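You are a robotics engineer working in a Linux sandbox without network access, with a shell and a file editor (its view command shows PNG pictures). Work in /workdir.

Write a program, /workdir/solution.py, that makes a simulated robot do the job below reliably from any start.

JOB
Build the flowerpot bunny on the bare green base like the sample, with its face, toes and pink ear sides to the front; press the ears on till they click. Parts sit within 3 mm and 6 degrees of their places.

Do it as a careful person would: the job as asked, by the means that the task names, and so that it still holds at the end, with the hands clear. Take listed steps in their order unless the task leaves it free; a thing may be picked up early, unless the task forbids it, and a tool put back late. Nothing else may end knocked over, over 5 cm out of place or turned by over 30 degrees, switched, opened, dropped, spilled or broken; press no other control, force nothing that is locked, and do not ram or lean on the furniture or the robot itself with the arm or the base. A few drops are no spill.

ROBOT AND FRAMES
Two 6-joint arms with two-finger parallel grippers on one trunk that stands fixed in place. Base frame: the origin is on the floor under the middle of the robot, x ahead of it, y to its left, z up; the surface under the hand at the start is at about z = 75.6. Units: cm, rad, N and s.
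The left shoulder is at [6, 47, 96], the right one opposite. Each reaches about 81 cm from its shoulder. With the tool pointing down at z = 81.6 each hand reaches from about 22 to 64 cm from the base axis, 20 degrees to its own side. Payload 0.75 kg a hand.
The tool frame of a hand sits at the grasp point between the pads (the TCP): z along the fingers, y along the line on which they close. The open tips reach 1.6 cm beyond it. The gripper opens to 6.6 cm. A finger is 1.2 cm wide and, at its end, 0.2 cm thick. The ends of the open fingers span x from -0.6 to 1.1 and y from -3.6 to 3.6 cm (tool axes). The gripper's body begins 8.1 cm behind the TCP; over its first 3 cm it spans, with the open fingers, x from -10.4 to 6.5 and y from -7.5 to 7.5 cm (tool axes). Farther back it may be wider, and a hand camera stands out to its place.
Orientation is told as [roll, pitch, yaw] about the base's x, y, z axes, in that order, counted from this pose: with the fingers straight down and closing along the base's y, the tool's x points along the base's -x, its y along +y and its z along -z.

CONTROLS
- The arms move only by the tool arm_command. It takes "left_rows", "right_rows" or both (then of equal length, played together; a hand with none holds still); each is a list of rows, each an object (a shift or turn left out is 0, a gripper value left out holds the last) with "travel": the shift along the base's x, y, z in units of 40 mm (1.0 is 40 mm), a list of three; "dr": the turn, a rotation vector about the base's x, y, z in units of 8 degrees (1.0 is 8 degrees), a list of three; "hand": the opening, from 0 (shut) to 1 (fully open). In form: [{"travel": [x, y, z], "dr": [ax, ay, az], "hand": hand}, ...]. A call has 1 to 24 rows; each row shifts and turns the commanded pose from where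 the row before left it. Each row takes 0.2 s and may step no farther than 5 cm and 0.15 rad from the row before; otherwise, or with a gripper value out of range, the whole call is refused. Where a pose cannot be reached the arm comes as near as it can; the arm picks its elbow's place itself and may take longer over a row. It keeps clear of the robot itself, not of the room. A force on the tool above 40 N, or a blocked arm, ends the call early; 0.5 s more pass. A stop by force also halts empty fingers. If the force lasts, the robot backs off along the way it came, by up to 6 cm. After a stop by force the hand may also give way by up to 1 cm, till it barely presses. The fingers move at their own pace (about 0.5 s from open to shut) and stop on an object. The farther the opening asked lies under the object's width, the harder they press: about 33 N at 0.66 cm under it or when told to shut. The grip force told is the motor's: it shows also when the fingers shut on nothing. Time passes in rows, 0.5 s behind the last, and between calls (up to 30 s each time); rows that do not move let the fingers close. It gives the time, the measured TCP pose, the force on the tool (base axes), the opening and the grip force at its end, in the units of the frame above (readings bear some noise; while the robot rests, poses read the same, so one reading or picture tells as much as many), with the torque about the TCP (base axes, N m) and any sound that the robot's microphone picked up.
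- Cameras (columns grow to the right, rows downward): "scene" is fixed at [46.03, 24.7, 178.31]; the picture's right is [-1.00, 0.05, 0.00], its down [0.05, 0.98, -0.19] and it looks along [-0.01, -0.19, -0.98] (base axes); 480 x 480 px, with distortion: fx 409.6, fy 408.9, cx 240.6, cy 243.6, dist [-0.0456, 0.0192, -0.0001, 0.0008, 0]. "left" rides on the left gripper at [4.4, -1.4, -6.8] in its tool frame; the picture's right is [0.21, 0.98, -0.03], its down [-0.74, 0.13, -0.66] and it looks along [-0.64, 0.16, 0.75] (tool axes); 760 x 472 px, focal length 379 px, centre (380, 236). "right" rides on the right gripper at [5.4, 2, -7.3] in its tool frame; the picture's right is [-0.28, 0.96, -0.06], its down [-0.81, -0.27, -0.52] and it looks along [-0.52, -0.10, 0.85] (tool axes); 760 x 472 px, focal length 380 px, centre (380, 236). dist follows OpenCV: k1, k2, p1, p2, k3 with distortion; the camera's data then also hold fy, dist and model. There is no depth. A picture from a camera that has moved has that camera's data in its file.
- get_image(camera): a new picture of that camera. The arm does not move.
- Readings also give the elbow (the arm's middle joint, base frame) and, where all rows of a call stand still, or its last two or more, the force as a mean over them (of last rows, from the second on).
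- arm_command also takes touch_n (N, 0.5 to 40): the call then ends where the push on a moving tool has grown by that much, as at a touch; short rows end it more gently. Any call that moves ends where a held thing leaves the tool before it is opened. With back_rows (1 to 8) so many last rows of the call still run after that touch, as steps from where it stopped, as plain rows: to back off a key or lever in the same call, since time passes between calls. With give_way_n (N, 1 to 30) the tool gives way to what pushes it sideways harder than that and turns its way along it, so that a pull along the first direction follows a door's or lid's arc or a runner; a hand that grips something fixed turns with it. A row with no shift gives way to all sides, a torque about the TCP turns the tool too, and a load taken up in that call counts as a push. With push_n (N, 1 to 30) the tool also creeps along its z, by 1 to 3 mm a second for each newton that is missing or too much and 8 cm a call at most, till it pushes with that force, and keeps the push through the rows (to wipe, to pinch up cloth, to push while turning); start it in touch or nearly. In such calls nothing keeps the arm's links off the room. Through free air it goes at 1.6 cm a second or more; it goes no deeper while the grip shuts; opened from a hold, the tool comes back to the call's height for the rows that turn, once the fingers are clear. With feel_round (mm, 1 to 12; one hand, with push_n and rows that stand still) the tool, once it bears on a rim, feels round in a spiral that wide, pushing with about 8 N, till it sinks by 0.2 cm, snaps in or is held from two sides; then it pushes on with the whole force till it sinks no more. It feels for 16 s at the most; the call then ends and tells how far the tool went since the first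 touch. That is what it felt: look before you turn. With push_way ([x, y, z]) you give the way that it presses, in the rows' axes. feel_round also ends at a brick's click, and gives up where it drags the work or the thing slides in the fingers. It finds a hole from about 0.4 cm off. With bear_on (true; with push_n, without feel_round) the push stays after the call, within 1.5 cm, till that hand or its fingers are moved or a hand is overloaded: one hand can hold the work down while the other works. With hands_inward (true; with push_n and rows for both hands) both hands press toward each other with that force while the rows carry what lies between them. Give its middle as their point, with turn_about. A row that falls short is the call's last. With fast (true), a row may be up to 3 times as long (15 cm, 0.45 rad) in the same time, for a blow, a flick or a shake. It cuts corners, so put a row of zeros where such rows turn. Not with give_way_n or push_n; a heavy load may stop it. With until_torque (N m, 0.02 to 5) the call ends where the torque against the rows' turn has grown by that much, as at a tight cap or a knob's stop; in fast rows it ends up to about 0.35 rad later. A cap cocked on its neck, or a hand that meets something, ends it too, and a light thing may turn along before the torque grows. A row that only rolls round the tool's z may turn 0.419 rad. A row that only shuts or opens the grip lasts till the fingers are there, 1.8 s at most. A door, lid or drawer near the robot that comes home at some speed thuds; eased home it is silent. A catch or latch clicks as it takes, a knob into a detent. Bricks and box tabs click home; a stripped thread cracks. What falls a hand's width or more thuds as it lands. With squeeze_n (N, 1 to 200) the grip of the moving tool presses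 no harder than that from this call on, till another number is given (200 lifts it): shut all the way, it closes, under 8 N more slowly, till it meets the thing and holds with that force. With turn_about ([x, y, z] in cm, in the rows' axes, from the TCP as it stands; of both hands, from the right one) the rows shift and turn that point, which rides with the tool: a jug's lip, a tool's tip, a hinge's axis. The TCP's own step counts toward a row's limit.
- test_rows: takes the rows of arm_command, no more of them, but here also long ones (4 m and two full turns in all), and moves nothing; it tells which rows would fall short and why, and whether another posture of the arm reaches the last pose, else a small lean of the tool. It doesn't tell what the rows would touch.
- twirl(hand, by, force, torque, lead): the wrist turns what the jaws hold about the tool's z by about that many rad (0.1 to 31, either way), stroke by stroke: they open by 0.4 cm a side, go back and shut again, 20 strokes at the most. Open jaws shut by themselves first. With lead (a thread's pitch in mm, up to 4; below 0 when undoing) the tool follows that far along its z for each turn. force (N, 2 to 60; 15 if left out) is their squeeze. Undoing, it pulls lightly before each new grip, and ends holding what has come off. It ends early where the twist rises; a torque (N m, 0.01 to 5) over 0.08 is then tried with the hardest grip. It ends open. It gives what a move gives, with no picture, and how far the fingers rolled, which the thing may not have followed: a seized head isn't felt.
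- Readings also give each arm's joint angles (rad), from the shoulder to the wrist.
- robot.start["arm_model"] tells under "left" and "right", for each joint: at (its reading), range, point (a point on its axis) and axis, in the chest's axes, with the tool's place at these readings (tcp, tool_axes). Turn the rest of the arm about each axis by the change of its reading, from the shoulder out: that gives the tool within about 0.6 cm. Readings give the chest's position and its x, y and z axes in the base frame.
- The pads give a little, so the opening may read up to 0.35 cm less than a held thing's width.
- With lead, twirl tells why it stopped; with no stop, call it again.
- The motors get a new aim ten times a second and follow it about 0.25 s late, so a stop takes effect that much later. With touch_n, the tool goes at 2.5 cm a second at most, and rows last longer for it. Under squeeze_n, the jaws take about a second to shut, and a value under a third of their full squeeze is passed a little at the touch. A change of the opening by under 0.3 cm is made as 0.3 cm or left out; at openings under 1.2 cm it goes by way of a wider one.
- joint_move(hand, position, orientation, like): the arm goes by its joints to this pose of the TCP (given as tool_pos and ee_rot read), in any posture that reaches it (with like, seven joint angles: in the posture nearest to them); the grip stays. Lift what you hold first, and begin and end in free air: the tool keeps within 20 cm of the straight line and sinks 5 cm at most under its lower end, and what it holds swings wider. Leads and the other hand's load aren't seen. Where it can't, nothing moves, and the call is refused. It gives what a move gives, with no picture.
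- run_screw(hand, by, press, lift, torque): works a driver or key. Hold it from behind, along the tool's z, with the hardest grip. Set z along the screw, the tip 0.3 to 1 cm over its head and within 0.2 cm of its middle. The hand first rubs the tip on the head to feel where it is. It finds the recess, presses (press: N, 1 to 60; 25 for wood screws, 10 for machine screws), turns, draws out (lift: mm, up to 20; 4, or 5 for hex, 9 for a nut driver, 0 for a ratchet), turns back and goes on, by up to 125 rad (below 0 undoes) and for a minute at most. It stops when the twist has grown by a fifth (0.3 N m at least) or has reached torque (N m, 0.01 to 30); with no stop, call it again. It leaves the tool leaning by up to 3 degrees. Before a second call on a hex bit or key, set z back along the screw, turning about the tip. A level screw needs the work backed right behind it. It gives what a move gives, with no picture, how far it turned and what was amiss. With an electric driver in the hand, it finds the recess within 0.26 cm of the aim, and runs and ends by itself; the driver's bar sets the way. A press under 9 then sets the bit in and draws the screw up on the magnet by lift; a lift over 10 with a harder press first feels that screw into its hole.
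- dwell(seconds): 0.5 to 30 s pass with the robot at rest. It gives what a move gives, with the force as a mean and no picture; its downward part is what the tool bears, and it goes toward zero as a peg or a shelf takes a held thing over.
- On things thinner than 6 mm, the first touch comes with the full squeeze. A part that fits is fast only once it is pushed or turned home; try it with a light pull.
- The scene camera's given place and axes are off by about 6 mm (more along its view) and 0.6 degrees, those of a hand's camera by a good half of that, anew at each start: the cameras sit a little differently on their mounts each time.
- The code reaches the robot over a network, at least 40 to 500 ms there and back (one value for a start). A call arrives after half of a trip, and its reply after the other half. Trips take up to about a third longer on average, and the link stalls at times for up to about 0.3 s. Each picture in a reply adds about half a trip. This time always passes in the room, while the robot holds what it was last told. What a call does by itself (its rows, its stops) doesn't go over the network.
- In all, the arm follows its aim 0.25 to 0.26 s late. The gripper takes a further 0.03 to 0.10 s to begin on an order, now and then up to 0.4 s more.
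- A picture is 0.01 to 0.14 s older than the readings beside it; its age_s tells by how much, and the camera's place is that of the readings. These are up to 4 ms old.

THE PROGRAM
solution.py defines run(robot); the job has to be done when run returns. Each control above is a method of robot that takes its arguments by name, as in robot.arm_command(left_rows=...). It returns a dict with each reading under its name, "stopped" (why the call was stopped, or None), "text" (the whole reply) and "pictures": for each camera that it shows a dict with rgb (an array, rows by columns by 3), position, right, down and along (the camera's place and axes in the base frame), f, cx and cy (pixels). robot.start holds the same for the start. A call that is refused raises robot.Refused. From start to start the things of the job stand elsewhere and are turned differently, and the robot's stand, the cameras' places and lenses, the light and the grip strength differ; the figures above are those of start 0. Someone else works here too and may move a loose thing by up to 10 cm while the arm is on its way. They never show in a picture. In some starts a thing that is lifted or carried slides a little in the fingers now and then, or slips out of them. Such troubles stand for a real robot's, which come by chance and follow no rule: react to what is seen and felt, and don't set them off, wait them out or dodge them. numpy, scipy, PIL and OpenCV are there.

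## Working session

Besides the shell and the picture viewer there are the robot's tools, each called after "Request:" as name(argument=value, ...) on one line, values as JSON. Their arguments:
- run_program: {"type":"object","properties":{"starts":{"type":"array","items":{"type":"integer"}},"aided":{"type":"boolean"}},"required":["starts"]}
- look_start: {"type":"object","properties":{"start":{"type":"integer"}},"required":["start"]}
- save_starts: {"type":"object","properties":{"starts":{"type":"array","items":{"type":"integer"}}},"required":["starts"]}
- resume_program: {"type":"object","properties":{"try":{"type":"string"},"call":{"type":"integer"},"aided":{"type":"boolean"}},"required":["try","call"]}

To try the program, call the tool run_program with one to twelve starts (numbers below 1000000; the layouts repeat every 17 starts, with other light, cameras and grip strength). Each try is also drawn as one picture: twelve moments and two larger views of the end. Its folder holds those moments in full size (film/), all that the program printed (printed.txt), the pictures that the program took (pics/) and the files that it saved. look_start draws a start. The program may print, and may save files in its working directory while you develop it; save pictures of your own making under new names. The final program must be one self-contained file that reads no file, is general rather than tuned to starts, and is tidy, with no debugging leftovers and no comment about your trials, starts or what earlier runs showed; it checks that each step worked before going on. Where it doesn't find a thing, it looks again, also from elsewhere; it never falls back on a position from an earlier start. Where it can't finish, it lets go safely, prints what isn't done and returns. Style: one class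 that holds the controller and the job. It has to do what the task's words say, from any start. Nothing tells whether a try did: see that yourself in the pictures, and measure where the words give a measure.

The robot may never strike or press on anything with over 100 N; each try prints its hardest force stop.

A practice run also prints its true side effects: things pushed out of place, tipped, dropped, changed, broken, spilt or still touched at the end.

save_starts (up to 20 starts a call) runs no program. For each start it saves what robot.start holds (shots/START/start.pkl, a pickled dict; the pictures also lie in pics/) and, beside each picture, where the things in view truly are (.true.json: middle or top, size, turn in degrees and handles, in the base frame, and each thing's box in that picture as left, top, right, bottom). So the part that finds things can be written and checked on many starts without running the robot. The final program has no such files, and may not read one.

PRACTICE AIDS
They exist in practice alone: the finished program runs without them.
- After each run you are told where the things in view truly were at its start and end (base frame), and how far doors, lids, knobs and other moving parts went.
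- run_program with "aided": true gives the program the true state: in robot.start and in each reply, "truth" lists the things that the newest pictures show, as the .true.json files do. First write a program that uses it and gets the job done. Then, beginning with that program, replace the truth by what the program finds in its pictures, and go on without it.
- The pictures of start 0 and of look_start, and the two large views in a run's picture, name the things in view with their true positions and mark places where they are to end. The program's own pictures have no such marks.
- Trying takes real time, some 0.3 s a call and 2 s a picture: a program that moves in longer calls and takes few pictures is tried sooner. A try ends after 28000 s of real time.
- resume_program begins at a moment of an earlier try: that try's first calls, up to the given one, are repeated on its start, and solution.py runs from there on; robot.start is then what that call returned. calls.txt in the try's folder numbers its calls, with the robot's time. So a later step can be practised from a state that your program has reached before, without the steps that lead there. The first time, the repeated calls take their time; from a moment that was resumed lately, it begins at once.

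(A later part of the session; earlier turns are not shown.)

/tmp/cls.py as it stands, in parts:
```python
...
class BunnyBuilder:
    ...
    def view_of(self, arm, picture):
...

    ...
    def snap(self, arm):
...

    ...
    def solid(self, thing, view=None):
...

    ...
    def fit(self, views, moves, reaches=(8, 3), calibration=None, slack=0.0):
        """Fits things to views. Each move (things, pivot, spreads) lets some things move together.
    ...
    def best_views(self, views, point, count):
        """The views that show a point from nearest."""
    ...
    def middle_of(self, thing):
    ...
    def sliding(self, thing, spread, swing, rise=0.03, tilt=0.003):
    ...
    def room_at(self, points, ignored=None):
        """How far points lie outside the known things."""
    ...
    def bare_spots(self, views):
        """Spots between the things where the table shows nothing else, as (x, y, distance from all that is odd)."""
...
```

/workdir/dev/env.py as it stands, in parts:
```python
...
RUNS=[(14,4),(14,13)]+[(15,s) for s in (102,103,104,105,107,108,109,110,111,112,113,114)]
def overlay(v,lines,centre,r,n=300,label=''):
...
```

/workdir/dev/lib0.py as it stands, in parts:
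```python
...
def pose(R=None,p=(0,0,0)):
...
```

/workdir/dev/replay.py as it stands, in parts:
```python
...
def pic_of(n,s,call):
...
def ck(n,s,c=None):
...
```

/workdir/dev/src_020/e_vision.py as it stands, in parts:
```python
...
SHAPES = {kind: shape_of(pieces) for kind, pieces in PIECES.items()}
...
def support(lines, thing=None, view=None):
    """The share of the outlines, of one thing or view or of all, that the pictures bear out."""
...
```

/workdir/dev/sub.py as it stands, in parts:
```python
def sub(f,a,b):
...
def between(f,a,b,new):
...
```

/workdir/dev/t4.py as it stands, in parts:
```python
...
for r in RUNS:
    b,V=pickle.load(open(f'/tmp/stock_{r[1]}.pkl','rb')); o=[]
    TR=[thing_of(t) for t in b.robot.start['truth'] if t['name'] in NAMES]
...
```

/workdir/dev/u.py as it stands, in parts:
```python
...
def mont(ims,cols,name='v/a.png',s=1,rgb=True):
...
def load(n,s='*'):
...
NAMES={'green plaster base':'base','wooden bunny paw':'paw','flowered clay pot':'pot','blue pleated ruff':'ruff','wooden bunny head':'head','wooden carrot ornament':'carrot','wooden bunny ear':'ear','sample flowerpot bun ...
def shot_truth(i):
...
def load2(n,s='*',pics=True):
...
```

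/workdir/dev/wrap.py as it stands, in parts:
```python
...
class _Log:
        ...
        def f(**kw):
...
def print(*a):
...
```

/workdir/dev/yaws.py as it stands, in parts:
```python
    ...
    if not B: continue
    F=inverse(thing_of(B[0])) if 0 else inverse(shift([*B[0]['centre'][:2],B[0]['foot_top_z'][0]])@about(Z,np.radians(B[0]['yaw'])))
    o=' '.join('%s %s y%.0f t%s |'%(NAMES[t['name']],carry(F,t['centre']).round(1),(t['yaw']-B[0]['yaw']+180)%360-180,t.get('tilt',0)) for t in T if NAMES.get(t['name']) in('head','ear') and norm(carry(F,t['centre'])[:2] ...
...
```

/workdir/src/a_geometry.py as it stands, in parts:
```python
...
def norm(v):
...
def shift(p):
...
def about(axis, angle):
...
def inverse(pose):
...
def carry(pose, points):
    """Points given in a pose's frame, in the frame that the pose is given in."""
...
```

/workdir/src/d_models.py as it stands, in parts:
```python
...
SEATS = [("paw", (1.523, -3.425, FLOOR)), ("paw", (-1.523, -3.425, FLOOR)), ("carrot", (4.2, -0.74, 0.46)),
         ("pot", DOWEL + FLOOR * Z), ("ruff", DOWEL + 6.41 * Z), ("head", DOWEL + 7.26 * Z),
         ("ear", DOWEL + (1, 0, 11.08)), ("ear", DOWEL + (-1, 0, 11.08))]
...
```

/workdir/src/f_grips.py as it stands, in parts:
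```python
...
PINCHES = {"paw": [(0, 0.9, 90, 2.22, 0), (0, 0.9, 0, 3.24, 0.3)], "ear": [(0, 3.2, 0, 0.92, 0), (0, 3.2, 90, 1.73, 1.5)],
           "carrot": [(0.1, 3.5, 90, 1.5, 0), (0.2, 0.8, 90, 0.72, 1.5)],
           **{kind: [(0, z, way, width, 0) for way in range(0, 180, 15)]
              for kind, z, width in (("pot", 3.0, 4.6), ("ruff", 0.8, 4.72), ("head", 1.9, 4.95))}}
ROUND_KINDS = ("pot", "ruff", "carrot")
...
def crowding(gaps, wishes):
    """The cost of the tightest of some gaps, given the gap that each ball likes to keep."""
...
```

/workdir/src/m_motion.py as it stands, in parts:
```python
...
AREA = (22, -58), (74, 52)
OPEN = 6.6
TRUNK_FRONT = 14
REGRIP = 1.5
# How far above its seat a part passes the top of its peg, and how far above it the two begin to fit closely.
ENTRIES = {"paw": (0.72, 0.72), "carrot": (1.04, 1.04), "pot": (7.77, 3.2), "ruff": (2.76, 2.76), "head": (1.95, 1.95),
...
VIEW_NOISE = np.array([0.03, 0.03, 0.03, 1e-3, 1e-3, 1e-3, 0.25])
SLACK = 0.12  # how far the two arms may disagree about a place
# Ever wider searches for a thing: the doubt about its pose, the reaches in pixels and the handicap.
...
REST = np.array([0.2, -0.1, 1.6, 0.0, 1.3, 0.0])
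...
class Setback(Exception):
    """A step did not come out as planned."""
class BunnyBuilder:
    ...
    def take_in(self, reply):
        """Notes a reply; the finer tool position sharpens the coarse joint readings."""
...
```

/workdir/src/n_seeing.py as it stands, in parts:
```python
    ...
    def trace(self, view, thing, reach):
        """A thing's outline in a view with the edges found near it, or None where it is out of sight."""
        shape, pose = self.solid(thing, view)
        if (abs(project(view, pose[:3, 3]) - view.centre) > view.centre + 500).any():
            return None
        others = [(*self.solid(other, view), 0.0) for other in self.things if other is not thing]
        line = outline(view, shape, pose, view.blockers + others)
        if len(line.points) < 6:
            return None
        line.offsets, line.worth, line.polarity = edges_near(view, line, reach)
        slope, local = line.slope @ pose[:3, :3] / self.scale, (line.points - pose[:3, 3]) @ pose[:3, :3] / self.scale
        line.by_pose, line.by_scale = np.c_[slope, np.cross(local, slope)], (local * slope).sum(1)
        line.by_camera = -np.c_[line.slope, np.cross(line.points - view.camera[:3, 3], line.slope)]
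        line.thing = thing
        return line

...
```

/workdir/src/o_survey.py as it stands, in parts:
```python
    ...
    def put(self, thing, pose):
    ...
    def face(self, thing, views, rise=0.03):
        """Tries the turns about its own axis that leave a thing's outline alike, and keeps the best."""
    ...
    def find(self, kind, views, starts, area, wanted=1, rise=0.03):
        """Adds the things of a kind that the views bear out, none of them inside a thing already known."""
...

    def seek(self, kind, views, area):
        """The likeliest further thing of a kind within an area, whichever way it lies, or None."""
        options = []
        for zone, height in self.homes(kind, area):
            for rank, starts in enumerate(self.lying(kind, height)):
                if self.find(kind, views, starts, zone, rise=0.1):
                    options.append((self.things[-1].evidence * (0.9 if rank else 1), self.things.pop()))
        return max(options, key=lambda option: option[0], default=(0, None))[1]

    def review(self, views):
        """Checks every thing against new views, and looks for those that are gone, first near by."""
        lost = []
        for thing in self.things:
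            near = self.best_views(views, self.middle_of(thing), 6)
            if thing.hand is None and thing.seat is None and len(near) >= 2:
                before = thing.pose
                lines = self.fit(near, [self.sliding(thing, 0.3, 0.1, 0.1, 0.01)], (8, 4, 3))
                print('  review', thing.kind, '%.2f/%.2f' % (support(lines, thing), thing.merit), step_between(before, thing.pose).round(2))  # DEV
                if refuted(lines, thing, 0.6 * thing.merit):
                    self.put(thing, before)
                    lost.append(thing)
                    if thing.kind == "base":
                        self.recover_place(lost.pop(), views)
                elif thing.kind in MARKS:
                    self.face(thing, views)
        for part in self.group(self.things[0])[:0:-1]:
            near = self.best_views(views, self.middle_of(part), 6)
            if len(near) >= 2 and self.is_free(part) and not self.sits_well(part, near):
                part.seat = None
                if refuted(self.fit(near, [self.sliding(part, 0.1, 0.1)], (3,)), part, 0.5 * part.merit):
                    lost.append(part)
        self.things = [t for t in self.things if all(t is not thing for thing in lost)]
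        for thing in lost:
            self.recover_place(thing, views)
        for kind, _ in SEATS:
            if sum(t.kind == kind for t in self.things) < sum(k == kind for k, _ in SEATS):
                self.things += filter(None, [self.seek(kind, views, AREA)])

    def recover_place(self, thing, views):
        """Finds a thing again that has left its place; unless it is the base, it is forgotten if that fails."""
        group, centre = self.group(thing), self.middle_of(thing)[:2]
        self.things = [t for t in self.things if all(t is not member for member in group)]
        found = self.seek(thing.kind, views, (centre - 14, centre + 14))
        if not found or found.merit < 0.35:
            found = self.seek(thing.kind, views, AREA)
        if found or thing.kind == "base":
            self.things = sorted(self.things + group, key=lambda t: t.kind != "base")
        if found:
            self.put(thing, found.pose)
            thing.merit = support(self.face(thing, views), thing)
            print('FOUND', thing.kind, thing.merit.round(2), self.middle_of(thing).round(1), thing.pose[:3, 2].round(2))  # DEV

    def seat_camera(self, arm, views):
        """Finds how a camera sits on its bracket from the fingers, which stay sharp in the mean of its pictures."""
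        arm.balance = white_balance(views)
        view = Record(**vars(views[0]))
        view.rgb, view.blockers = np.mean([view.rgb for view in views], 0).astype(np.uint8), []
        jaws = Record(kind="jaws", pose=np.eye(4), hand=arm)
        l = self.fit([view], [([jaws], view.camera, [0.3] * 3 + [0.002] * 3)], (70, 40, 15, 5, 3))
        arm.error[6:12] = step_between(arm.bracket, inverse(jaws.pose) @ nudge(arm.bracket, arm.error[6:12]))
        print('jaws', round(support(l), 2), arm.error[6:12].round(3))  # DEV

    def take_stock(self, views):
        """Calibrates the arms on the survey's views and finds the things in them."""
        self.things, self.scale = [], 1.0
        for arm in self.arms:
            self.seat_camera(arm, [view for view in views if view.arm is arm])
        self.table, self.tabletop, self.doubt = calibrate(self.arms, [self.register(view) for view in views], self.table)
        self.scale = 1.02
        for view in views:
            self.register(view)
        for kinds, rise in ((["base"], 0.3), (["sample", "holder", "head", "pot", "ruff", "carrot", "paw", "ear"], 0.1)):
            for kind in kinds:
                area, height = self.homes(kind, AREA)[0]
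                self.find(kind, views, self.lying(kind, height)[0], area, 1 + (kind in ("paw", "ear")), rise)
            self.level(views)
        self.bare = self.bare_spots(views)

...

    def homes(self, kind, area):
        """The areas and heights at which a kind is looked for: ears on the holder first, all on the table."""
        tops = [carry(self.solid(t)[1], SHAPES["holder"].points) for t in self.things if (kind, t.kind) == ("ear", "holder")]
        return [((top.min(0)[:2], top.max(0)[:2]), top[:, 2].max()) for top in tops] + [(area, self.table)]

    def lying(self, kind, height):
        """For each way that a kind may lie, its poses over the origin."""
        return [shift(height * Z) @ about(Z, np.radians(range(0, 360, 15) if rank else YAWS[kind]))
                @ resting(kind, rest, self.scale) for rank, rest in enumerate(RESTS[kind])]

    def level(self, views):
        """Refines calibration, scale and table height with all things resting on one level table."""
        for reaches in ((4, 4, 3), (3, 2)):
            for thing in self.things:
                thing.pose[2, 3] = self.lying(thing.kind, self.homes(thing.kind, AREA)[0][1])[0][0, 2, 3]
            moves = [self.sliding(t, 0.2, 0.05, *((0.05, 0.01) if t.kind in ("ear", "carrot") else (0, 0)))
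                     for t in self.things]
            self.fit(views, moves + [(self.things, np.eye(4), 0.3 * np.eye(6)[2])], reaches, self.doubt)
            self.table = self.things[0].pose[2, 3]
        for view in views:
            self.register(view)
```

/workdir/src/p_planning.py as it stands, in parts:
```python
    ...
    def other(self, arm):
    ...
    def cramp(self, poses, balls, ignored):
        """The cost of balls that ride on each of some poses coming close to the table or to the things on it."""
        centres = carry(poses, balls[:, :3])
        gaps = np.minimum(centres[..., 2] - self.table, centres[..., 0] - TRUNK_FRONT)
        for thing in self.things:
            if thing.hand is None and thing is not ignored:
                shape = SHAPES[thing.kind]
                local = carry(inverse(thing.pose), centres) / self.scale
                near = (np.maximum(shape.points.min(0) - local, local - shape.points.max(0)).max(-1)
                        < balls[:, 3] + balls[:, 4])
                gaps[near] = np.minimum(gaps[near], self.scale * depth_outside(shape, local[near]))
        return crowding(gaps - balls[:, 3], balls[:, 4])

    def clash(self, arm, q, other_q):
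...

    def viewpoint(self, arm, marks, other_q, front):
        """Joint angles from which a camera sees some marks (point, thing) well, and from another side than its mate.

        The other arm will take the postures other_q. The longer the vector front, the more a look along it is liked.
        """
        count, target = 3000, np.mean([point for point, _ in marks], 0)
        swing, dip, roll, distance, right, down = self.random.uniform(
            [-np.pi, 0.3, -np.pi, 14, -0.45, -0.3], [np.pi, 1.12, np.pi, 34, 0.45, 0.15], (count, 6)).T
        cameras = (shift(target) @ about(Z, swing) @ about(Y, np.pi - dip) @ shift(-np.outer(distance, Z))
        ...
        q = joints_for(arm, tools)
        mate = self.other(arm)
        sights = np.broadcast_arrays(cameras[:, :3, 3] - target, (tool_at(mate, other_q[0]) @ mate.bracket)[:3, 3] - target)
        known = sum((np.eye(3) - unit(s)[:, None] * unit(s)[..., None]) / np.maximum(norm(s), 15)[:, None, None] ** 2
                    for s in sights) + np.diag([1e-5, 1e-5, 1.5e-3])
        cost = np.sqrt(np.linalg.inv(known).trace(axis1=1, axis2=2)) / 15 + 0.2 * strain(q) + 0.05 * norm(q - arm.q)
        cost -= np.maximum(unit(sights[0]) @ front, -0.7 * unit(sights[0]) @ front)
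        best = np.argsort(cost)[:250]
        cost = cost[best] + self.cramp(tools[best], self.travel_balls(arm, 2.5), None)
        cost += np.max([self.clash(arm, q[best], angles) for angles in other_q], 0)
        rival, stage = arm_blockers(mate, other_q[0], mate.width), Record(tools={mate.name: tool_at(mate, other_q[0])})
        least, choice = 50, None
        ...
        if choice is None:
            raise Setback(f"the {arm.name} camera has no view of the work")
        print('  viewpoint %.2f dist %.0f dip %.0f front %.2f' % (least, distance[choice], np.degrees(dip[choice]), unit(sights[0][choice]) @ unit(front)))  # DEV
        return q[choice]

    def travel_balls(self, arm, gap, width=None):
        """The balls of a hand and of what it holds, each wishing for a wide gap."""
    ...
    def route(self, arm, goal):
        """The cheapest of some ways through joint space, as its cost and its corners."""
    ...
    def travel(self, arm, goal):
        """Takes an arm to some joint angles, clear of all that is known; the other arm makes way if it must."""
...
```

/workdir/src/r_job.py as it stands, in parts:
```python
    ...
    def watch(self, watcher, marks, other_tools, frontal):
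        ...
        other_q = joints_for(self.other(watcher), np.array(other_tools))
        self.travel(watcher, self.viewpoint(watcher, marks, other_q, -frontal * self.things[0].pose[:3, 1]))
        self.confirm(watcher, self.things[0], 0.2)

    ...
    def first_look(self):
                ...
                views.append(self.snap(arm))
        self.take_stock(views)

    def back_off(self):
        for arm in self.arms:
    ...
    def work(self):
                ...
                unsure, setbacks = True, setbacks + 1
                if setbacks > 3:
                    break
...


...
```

```bash
cd /workdir && grep -n "^find\|review\|FOUND" runs/021_start122/out.txt | cut -c1-150 | head -40; grep -h "^find ear" runs/021_start1{19,20,21,23,24}/out.txt | cut -c1-120; cat >> dev/replay.py <<'E'
def survey_of(n,s,a=0,z=None,c=None):
    L=load2(n,s,False); C=sorted(int(f.split('_')[-1][:-4]) for f in glob.glob('/workdir/runs/%03d_start%d/ck_*'%(n,s))); z=z or C[1]
    b=ck(n,s,z if c is None else c); b.clicks=0; V=[]; b.take_in(L[0][2])
    for i in range(1,z+1-C[0]):
        if L[i][0]!='get_image': b.take_in(L[i][2])
        elif i>a-C[0]:
            p,tr=pic_of(n,s,i); v=b.view_of(b.arms[L[i][1]['camera']=='right'],p); v.truth=tr; V.append(v)
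    return b,V
def looks(b,V,p,L=(),r=5,n=250,k=6):
    return [overlay(v,[l for l in L if l.view==i],p,r,n) for i,v in enumerate(b.best_views(V,np.array(p),k))]
E
python3 - <<'E'
exec(open('/workdir/dev/env.py').read()); exec(open('/workdir/dev/replay.py').read())
b,V=survey_of(21,122); p=np.array([34.6,-8.9,81.3])
t=Record(kind='ear',pose=shift([34.6,-8.9,78.35])@about(Z,np.radians(45)),hand=None,seat=None)
N=b.best_views(V,p,8); L=b.fit(N,[b.sliding(t,.2,.1,.1)],(8,4,3)); print(support(L),t.pose[:3,3],b.room_at(b.middle_of(t)))
for l in L: l.good=l.met>.3
mont(looks(b,V,p,L,k=8,n=330),4)
E
```

```text
5:find base ['0.60/0.55'] others ['0.30/0.22', '0.08/0.22', '0.10/0.22', '0.09/0.20', '0.08/0.16', '0.07/0.16']
6:find sample ['0.58/0.35'] others []
7:find holder ['0.75/0.32'] others ['0.27/0.31']
8:find head ['0.74/0.68'] others ['0.14/0.30', '0.15/0.29', '0.16/0.27', '0.13/0.25', '0.19/0.24']
9:find pot ['0.47/0.40'] others ['0.14/0.31', '0.14/0.31', '0.10/0.24', '0.12/0.21', '0.09/0.20']
10:find ruff ['0.59/0.54'] others ['0.20/0.29', '0.12/0.27', '0.14/0.21', '0.11/0.20', '0.14/0.20']
11:find carrot ['0.80/0.50'] others ['0.20/0.34', '0.24/0.33']
12:find paw ['0.62/0.53', '0.62/0.68'] others ['0.20/0.36', '0.17/0.33']
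13:find ear ['0.38/0.23'] others ['0.17/0.25', '0.16/0.24', '0.09/0.19', '0.10/0.18', '0.06/0.18', '0.13/0.18']
144:  review base 0.67/0.60 [ 0.03  0.19  0.18 -0.   -0.    0.01]
145:  review sample 0.57/0.58 [-0.02  0.05  0.06  0.    0.    0.  ]
146:  review holder 0.79/0.75 [ 0.    0.   -0.03  0.01 -0.02  0.  ]
147:  review head 0.73/0.74 [-0.04 -0.02  0.06 -0.01  0.    0.01]
148:  review pot 0.03/0.47 [ 0.23  0.15  0.1   0.01 -0.   -0.  ]
149:  review ruff 0.64/0.59 [-0.01  0.01  0.03 -0.   -0.   -0.  ]
150:  review ear 0.36/0.38 [-0.02  0.    0.01  0.    0.   -0.  ]
154:find pot ['0.47/0.56'] others ['0.14/0.29', '0.07/0.12', '0.06/0.12', '0.07/0.12', '0.06/0.11']
155:find pot [] others ['0.21/0.33', '0.21/0.33', '0.07/0.17', '0.07/0.17', '0.06/0.14', '0.06/0.14']
156:find pot [] others ['0.11/0.25', '0.13/0.24', '0.10/0.18', '0.09/0.18', '0.10/0.17', '0.09/0.17']
157:FOUND pot 0.47 [35.8  6.3 79.5] [-0.  0.  1.]
158:find ear ['0.39/0.23'] others ['0.22/0.23', '0.12/0.20', '0.15/0.18', '0.09/0.17', '0.14/0.17', '0.09/0.17']
159:find ear ['0.38/0.24'] others ['0.22/0.24', '0.24/0.24', '0.27/0.23', '0.22/0.23', '0.21/0.22', '0.22/0.22']
160:find ear [] others ['0.14/0.26', '0.12/0.26', '0.18/0.25', '0.13/0.25', '0.12/0.25', '0.18/0.24']
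161:find ear ['0.33/0.24'] others ['0.27/0.23', '0.31/0.22', '0.24/0.22', '0.17/0.22', '0.17/0.21', '0.15/0.21']
162:find ear ['0.35/0.23'] others ['0.30/0.24', '0.21/0.24', '0.26/0.23', '0.15/0.23', '0.24/0.23', '0.27/0.22']
163:find ear ['0.28/0.26'] others ['0.19/0.25', '0.21/0.24', '0.18/0.24', '0.17/0.23', '0.16/0.23', '0.18/0.23']
164:find ear ['0.31/0.32'] others ['0.30/0.36', '0.24/0.34', '0.26/0.32', '0.21/0.31', '0.22/0.31', '0.22/0.30']
165:find ear ['0.30/0.35'] others ['0.17/0.35', '0.17/0.32', '0.14/0.30', '0.15/0.30', '0.14/0.30', '0.19/0.29']
166:find ear ['0.37/0.26'] others ['0.32/0.35', '0.22/0.35', '0.35/0.35', '0.25/0.35', '0.28/0.35', '0.28/0.34']
167:find ear ['0.39/0.28'] others ['0.24/0.35', '0.29/0.35', '0.35/0.34', '0.25/0.34', '0.34/0.34', '0.18/0.34']
348:  review base 0.64/0.60 [-0.08  0.01  0.04 -0.   -0.   -0.  ]
349:  review sample 0.60/0.58 [-0.   -0.01 -0.02 -0.   -0.   -0.  ]
350:  review holder 0.77/0.75 [ 0.01 -0.01 -0.07 -0.   -0.02 -0.  ]
351:  review ear 0.40/0.39 [ 0.04 -0.04 -0.03 -0.01  0.    0.  ]
387:  review base 0.67/0.60 [-0.    0.01  0.03  0.    0.   -0.  ]
388:  review sample 0.56/0.58 [ 0.    0.01  0.    0.    0.   -0.  ]
389:  review holder 0.77/0.75 [-0.03  0.02 -0.04 -0.    0.03 -0.  ]
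390:  review ear 0.39/0.39 [ 0.12 -0.02 -0.24 -0.01 -0.    0.  ]
find ear ['0.59/0.38', '0.33/0.24'] others ['0.16/0.22', '0.12/0.21', '0.14/0.20', '0.10/0.20', '0.14/0.19', '0.14/0.19'
find ear ['0.56/0.35', '0.52/0.28'] others ['0.10/0.17', '0.10/0.17', '0.09/0.17', '0.10/0.15', '0.07/0.14', '0.06/0.14'
find ear ['0.60/0.42', '0.45/0.31'] others ['0.14/0.22', '0.12/0.21', '0.10/0.18', '0.12/0.17', '0.07/0.15', '0.09/0.15'
find ear ['0.47/0.33', '0.41/0.34'] others ['0.14/0.18', '0.11/0.18', '0.13/0.16', '0.07/0.15', '0.11/0.15', '0.11/0.15'
find ear ['0.45/0.30', '0.39/0.27'] others ['0.07/0.19', '0.09/0.18', '0.13/0.17', '0.11/0.17', '0.10/0.17', '0.10/0.16'
0.3345945731597561 [34.523 -8.797 78.36 ] 2.709081634603039
```

View /workdir/v/a.png

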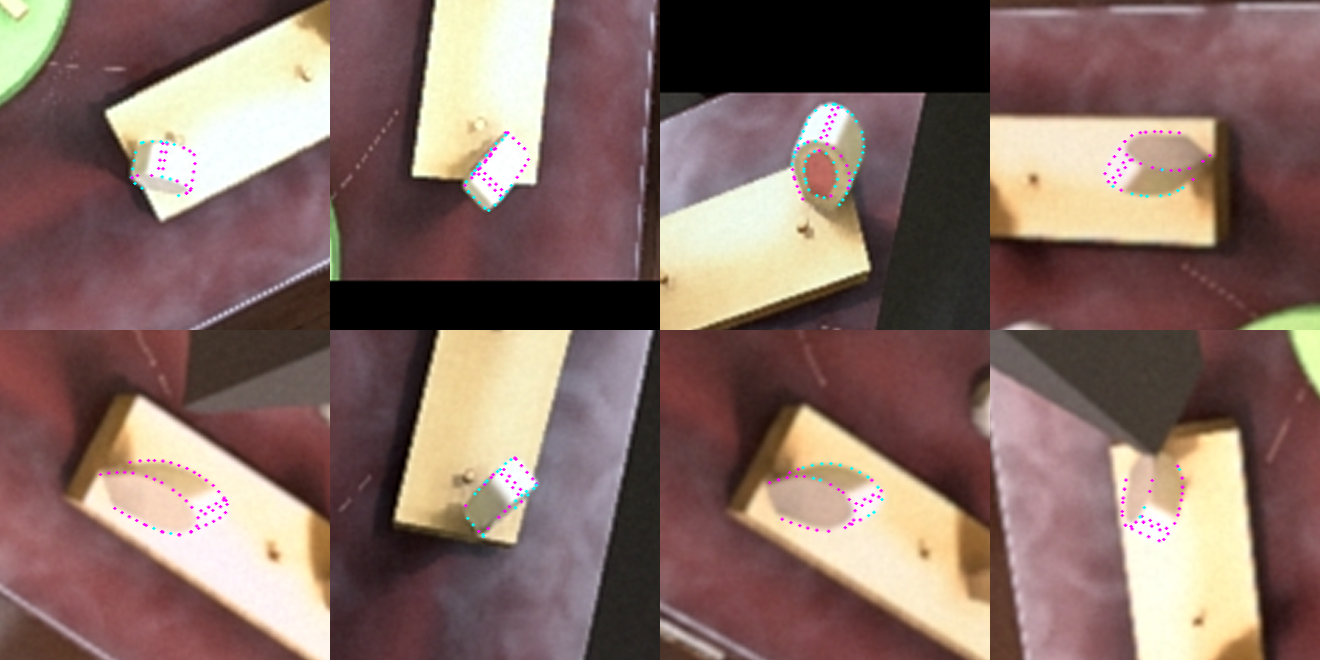

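```bash
cd /workdir && python3 - <<'E'
exec(open('/workdir/dev/env.py').read()); exec(open('/workdir/dev/replay.py').read())
ims=[]; H={}
for i in list(range(35))+[51,68]:
    for t in shot_truth(i): H.setdefault(t['kind'],[]).append((*t['centre'][:2],t['foot_top_z'][1]-t['foot_top_z'][0],t.get('tilt',0)))
for k,v in H.items(): print(k,len(v),np.min(v,0).round(1),np.max(v,0).round(1))
for r in RUNS[:12]:
    b,V=pickle.load(open(f'/tmp/stock_{r[1]}.pkl','rb')); b.bare_spots(V); T,C=b.chart
    im=np.clip(np.dstack([T[...,0]*300+100,T[...,1]*300+100,T[...,2]*600+230]),0,255).astype(np.uint8)
    im=cv2.resize(im,None,fx=2,fy=2,interpolation=0); cs,_=cv2.findContours(cv2.resize((C==0).astype(np.uint8),None,fx=2,fy=2,interpolation=0),cv2.RETR_LIST,1); cv2.drawContours(im,cs,-1,(255,0,0))
    cs,_=cv2.findContours(cv2.resize((C>4.5).astype(np.uint8),None,fx=2,fy=2,interpolation=0),cv2.RETR_LIST,1); cv2.drawContours(im,cs,-1,(0,255,0))
    for t in shot_truth(r[1]%17):
        if t['name'] not in NAMES: cv2.putText(im,t['name'].split()[-1][:5],(int((t['centre'][1]+58)*4)-10,int((t['centre'][0]-22)*4)),0,.4,(255,255,255))
    ims.append(im)
mont(ims,3)
E
```

```text
ruff 36 [ 33.9 -22.3   0.8   0. ] [63.4 36.5  0.9  0. ]
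holder 36 [ 34.2 -30.5   2.1   0. ] [49.6 -4.   2.3  0. ]
pot 36 [36.8 -1.2  4.8  0. ] [63.2 38.7  5.3  0. ]
base 36 [ 44.1 -14.    9.    0. ] [54.8 12.2  9.8  0. ]
ink pad 23 [ 54.1 -32.9   1.5   0. ] [70.4 -4.2  1.8  0. ]
rubber stamp 27 [ 52.  -42.6   2.4   0. ] [ 73.  -14.1   4.7  90. ]
sample 34 [ 39.7 -47.6  18.3   0. ] [ 62.8 -21.1  20.1   0. ]
ear 72 [ 33.1 -31.    5.4   0. ] [50.  -0.5  6.   0. ]
head 36 [35.  -4.9  4.4  0. ] [60.8 24.5  4.8  0. ]
paw 72 [ 28.8 -25.    1.4   0. ] [58.1 37.7  1.5  0. ]
carrot 36 [ 33.1 -32.2   2.2  84. ] [58.9  1.   2.6 85. ]
wooden gift tag 23 [ 55.4 -17.1   0.2   0. ] [ 69.6   5.3   0.3 180. ]
wooden plaque 5 [ 60.  -49.8   0.7   0. ] [ 65.8 -23.8   0.8   0. ]
small paintbrush 4 [66.4 -3.6  1.2  1. ] [70.   4.6  1.2  4. ]
soap pump 6 [60.5  0.9  4.3 89. ] [66.7 17.8  4.3 89. ]
```

View /workdir/v/a.png

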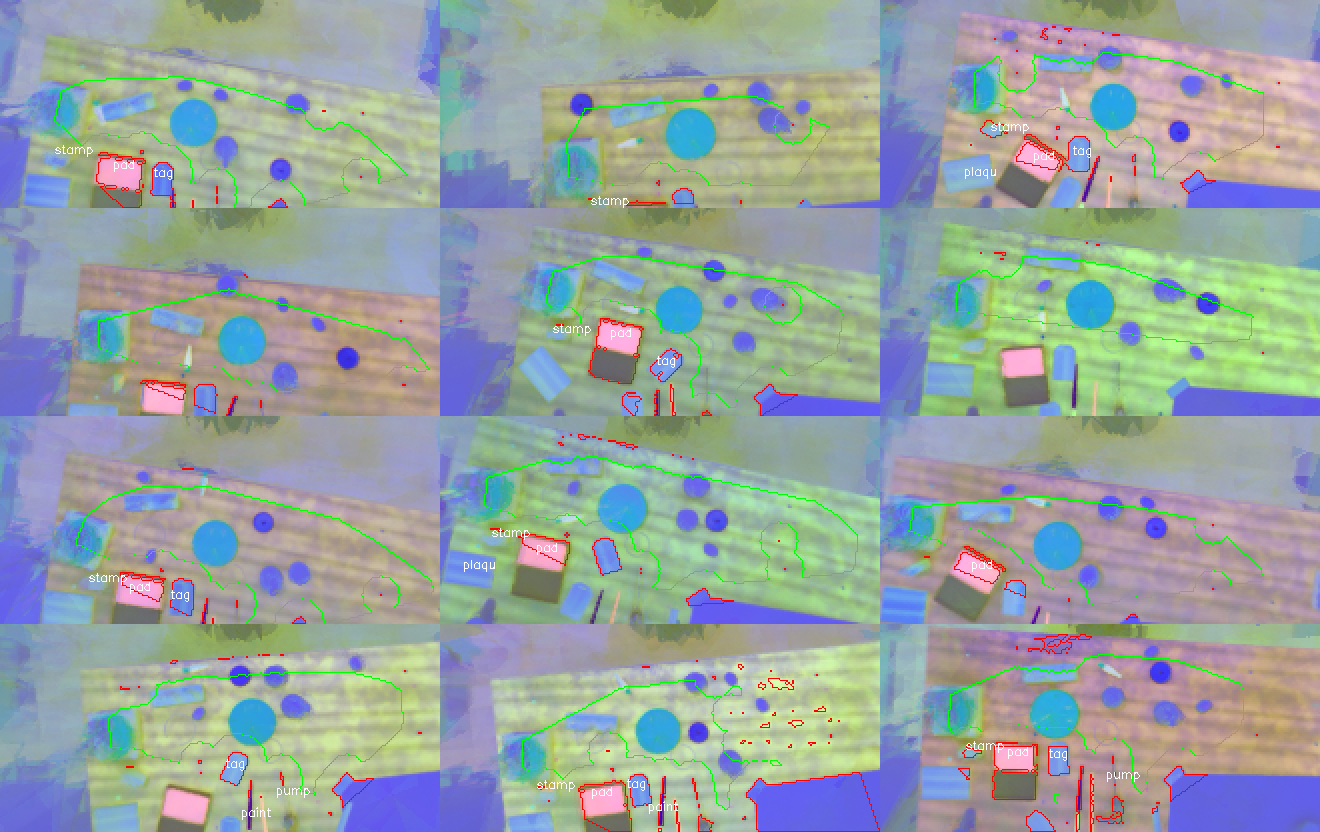

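```bash
cd /workdir && python3 - <<'E'
exec(open('dev/sub.py').read())
between('o_survey.py','    def seek(self','    def review(self','''    def guesses(self, kind, views, area, height, rests=None):
        """For each way that a kind may lie, the likeliest further thing within an area; the best comes first."""
        found = []
        for rank, starts in enumerate(self.lying(kind, height)[:rests]):
            if self.find(kind, views, starts, area, rise=0.1):
                found.append((self.things[-1].evidence * (0.9 if rank else 1), self.things.pop()))
        return [thing for _, thing in sorted(found, key=lambda entry: -entry[0])]

    def close_views(self, point, thing=None):
        """Slanting views of a point from several sides, taken with the free hands."""
        views = []
        for arm in self.arms:
            for way in [] if arm.load else about(Z, self.random.uniform(0, 2) + np.arange(3) * 2.1)[:, :3, 0]:
                q = self.viewpoint(arm, [(point, thing)], [self.other(arm).q], 2 * way, 7)
                if q is not None and self.route(arm, q)[0] < 10:
                    self.travel(arm, q)
                    views.append(self.snap(arm))
            if not arm.load:
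                self.travel(arm, REST)
        return views

    def seek(self, kind, views, area):
        """A further thing of a kind on the table, whichever way it lies, if a closer look bears it out."""
        tried = []
        for guess in self.guesses(kind, views, area, self.table, 2):
            middle = self.middle_of(guess)
            if all(norm(middle - other) > 2 for other in tried):
                tried.append(middle)
                self.things.append(guess)
                close = self.close_views(middle, guess) + self.best_views(views, middle, 2)
                self.things.pop()
                for thing in self.guesses(kind, close, (middle[:2] - 2.5, middle[:2] + 2.5), self.table)[:1]:
                    if thing.merit > SURE:
                        return thing
        return None

    def missing(self, kind):
        return sum(k == kind for k, _ in SEATS) - sum(t.kind == kind for t in self.things)

    def complete(self, views):
        """Looks for the parts that are not accounted for: for ears on their holder first, for all on the table."""
        for holder in [t for t in self.things if t.kind == "holder" and self.missing("ear")]:
            corners = carry(self.solid(holder)[1], SHAPES["holder"].points)
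            zone, top = (corners.min(0)[:2], corners.max(0)[:2]), corners[:, 2].max()
            close = self.close_views(self.middle_of(holder) + 3 * Z) + views
            self.find("ear", close, self.lying("ear", top)[0], zone, self.missing("ear"), 0.1)
            if self.missing("ear"):
                self.things += [ear for ear in self.guesses("ear", close, zone, top, 3)[:1] if ear.merit > SURE + 0.05]
        for kind, _ in SEATS:
            if self.missing(kind):
                self.things += filter(None, [self.seek(kind, views, AREA)])

''')
between('o_survey.py','''        for thing in lost:
            self.recover_place''','    def seat_camera(','''        for thing in lost:
            if thing.kind != "ear":
                self.recover_place(thing, views)
        self.complete(views)

    def recover_place(self, thing, views):
        """Finds a thing again near the place that it has left; unless it is the base, it is forgotten if that fails."""
        group, centre = self.group(thing), self.middle_of(thing)[:2]
        area = AREA if thing.kind == "base" else (centre - 14, centre + 14)
        self.things = [t for t in self.things if all(t is not member for member in group)]
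        if thing.kind in PINCHES:
            found = self.seek(thing.kind, views, area)
        else:
            found = next(iter(self.guesses(thing.kind, views, area, self.table)), None)
        if found or thing.kind == "base":
            self.things = sorted(self.things + group, key=lambda t: t.kind != "base")
        if found:
            self.put(thing, found.pose)
            thing.merit = support(self.face(thing, views), thing) if len(group) > 1 else found.merit
            print('FOUND', thing.kind, thing.merit.round(2), self.middle_of(thing).round(1), thing.pose[:3, 2].round(2))  # DEV

''')
sub('o_survey.py','''"carrot", "paw", "ear"], 0.1)):
            for kind in kinds:
                area, height = self.homes(kind, AREA)[0]
                self.find(kind, views, self.lying(kind, height)[0], area, 1 + (kind in ("paw", "ear")), rise)
            self.level(views)
''','''"carrot", "paw"], 0.1)):
            for kind in kinds:
                self.find(kind, views, self.lying(kind, self.table)[0], AREA, 1 + (kind == "paw"), rise)
            if not self.things:
                raise Setback("the bare base is not in sight")
            self.level(views)
        self.things = [t for t in self.things if t.merit > SURE or t.kind not in PINCHES]
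''')
between('o_survey.py','    def homes(','    def lying(','')
sub('o_survey.py','self.lying(thing.kind, self.homes(thing.kind, AREA)[0][1])','self.lying(thing.kind, self.table)')
sub('o_survey.py','''*((0.05, 0.01) if t.kind in ("ear", "carrot") else (0, 0)))
                     for t in self.things]''','''*((0.05, 0.01) if t.kind == "carrot" else (0, 0))) for t in self.things]''')
sub('m_motion.py','SLACK = 0.12','SURE = 0.38  # the share of its outline that the pictures have to bear out for a part to count as found\nSLACK = 0.12')
sub('m_motion.py','TRUNK_FRONT = 14\n','TRUNK_FRONT = 14\nCLUTTER = 5  # the height up to which unknown things may lie on the table\n')
sub('p_planning.py','def viewpoint(self, arm, marks, other_q, front):','def viewpoint(self, arm, marks, other_q, front, gap=2.5):')
sub('p_planning.py','self.cramp(tools[best], self.travel_balls(arm, 2.5), None)','self.cramp(tools[best], self.travel_balls(arm, gap), None)')
sub('p_planning.py','''            raise Setback(f"the {arm.name} camera has no view of the work")
''','''            return None
''')
sub('p_planning.py','''        return crowding(gaps - balls[:, 3], balls[:, 4])
''','''        risky = np.maximum(self.table + CLUTTER - centres[..., 2], centres[..., 0] - AREA[1][0]) + balls[:, 3]
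        return crowding(gaps - balls[:, 3], balls[:, 4]) + 0.15 * (risky * (balls[:, 4] >= 1.5)).max(-1, initial=0)
''')
sub('r_job.py','''        self.travel(watcher, self.viewpoint(watcher, marks, other_q, -frontal * self.things[0].pose[:3, 1]))
''','''        q = self.viewpoint(watcher, marks, other_q, -frontal * self.things[0].pose[:3, 1])
        if q is None:
            raise Setback(f"the {watcher.name} camera has no view of the work")
        self.travel(watcher, q)
''')
sub('r_job.py','''        self.take_stock(views)
''','''        self.take_stock(views)
        self.complete(views)
''')
sub('r_job.py','setbacks > 3','setbacks > 4')
E
cat > dev/score.py <<'E'
# final truth of aided runs relative to the base
exec(open('dev/env.py').read())
for d in sorted(glob.glob('runs/%03d_start*'%int(sys.argv[1]))):
    s=int(d.split('start')[1]); L=load2(int(sys.argv[1]),s,False); o=[]
    for n,k,r in L[::-1]:
        T=[t for t in r.get('truth') or [] if t['name'] in NAMES]; B=[t for t in T if NAMES[t['name']]=='base']
        if B and n=='get_image': break
    F=inverse(shift([*B[0]['centre'][:2],B[0]['foot_top_z'][0]])@about(Z,np.radians(B[0]['yaw']))); sc=(B[0]['foot_top_z'][1]-B[0]['foot_top_z'][0])/9.234
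    for kind,at in SEATS:
        c=[(carry(F,[*t['centre'][:2],t['foot_top_z'][0]])-np.array(at)*sc,t) for t in T if NAMES[t['name']]==kind]
        if not c: o.append(kind+'?'); continue
        e,t=min(c,key=lambda a:norm(a[0])); o.append('%s %.2f/%d'%(kind[:3],norm(e),t.get('tilt',0))+('' if kind in ROUND_KINDS else '/y%d'%((t['yaw']-B[0]['yaw']+180)%360-180)))
    print(s,*o)
E
python3 dev/score.py 21; python3 dev/mk.py
```

```text
119 paw 0.06/0/y0 paw 0.10/0/y0 car 15.27/84 pot 13.03/0 ruf 18.36/0 hea 21.17/0/y-72 ear 15.52/0/y0 ear 16.68/0/y0
120 paw 0.14/0/y0 paw 0.10/0/y-1 car 0.09/0 pot 0.16/0 ruf 0.17/0 hea 0.15/0/y-1 ear 0.10/0/y-3 ear 0.11/0/y-1
121 paw 0.12/0/y0 paw 0.17/0/y0 car 0.08/0 pot 0.13/0 ruf 0.12/0 hea 0.14/0/y1 ear 0.15/0/y1 ear 0.15/0/y1
122 paw 0.11/0/y0 paw 0.10/0/y0 car 0.09/0 pot 0.14/0 ruf 0.14/0 hea 0.06/0/y5 ear 0.19/0/y5 ear 2.07/0/y5
123 paw 0.13/0/y0 paw 0.16/0/y-1 car 0.09/0 pot 0.15/0 ruf 0.17/0 hea 0.13/0/y2 ear 0.19/0/y2 ear 0.18/0/y1
124 paw 0.11/0/y0 paw 0.06/0/y0 car 0.09/0 pot 0.07/0 ruf 0.09/0 hea 0.09/0/y-2 ear 0.11/0/y-3 ear 0.09/0/y0
```

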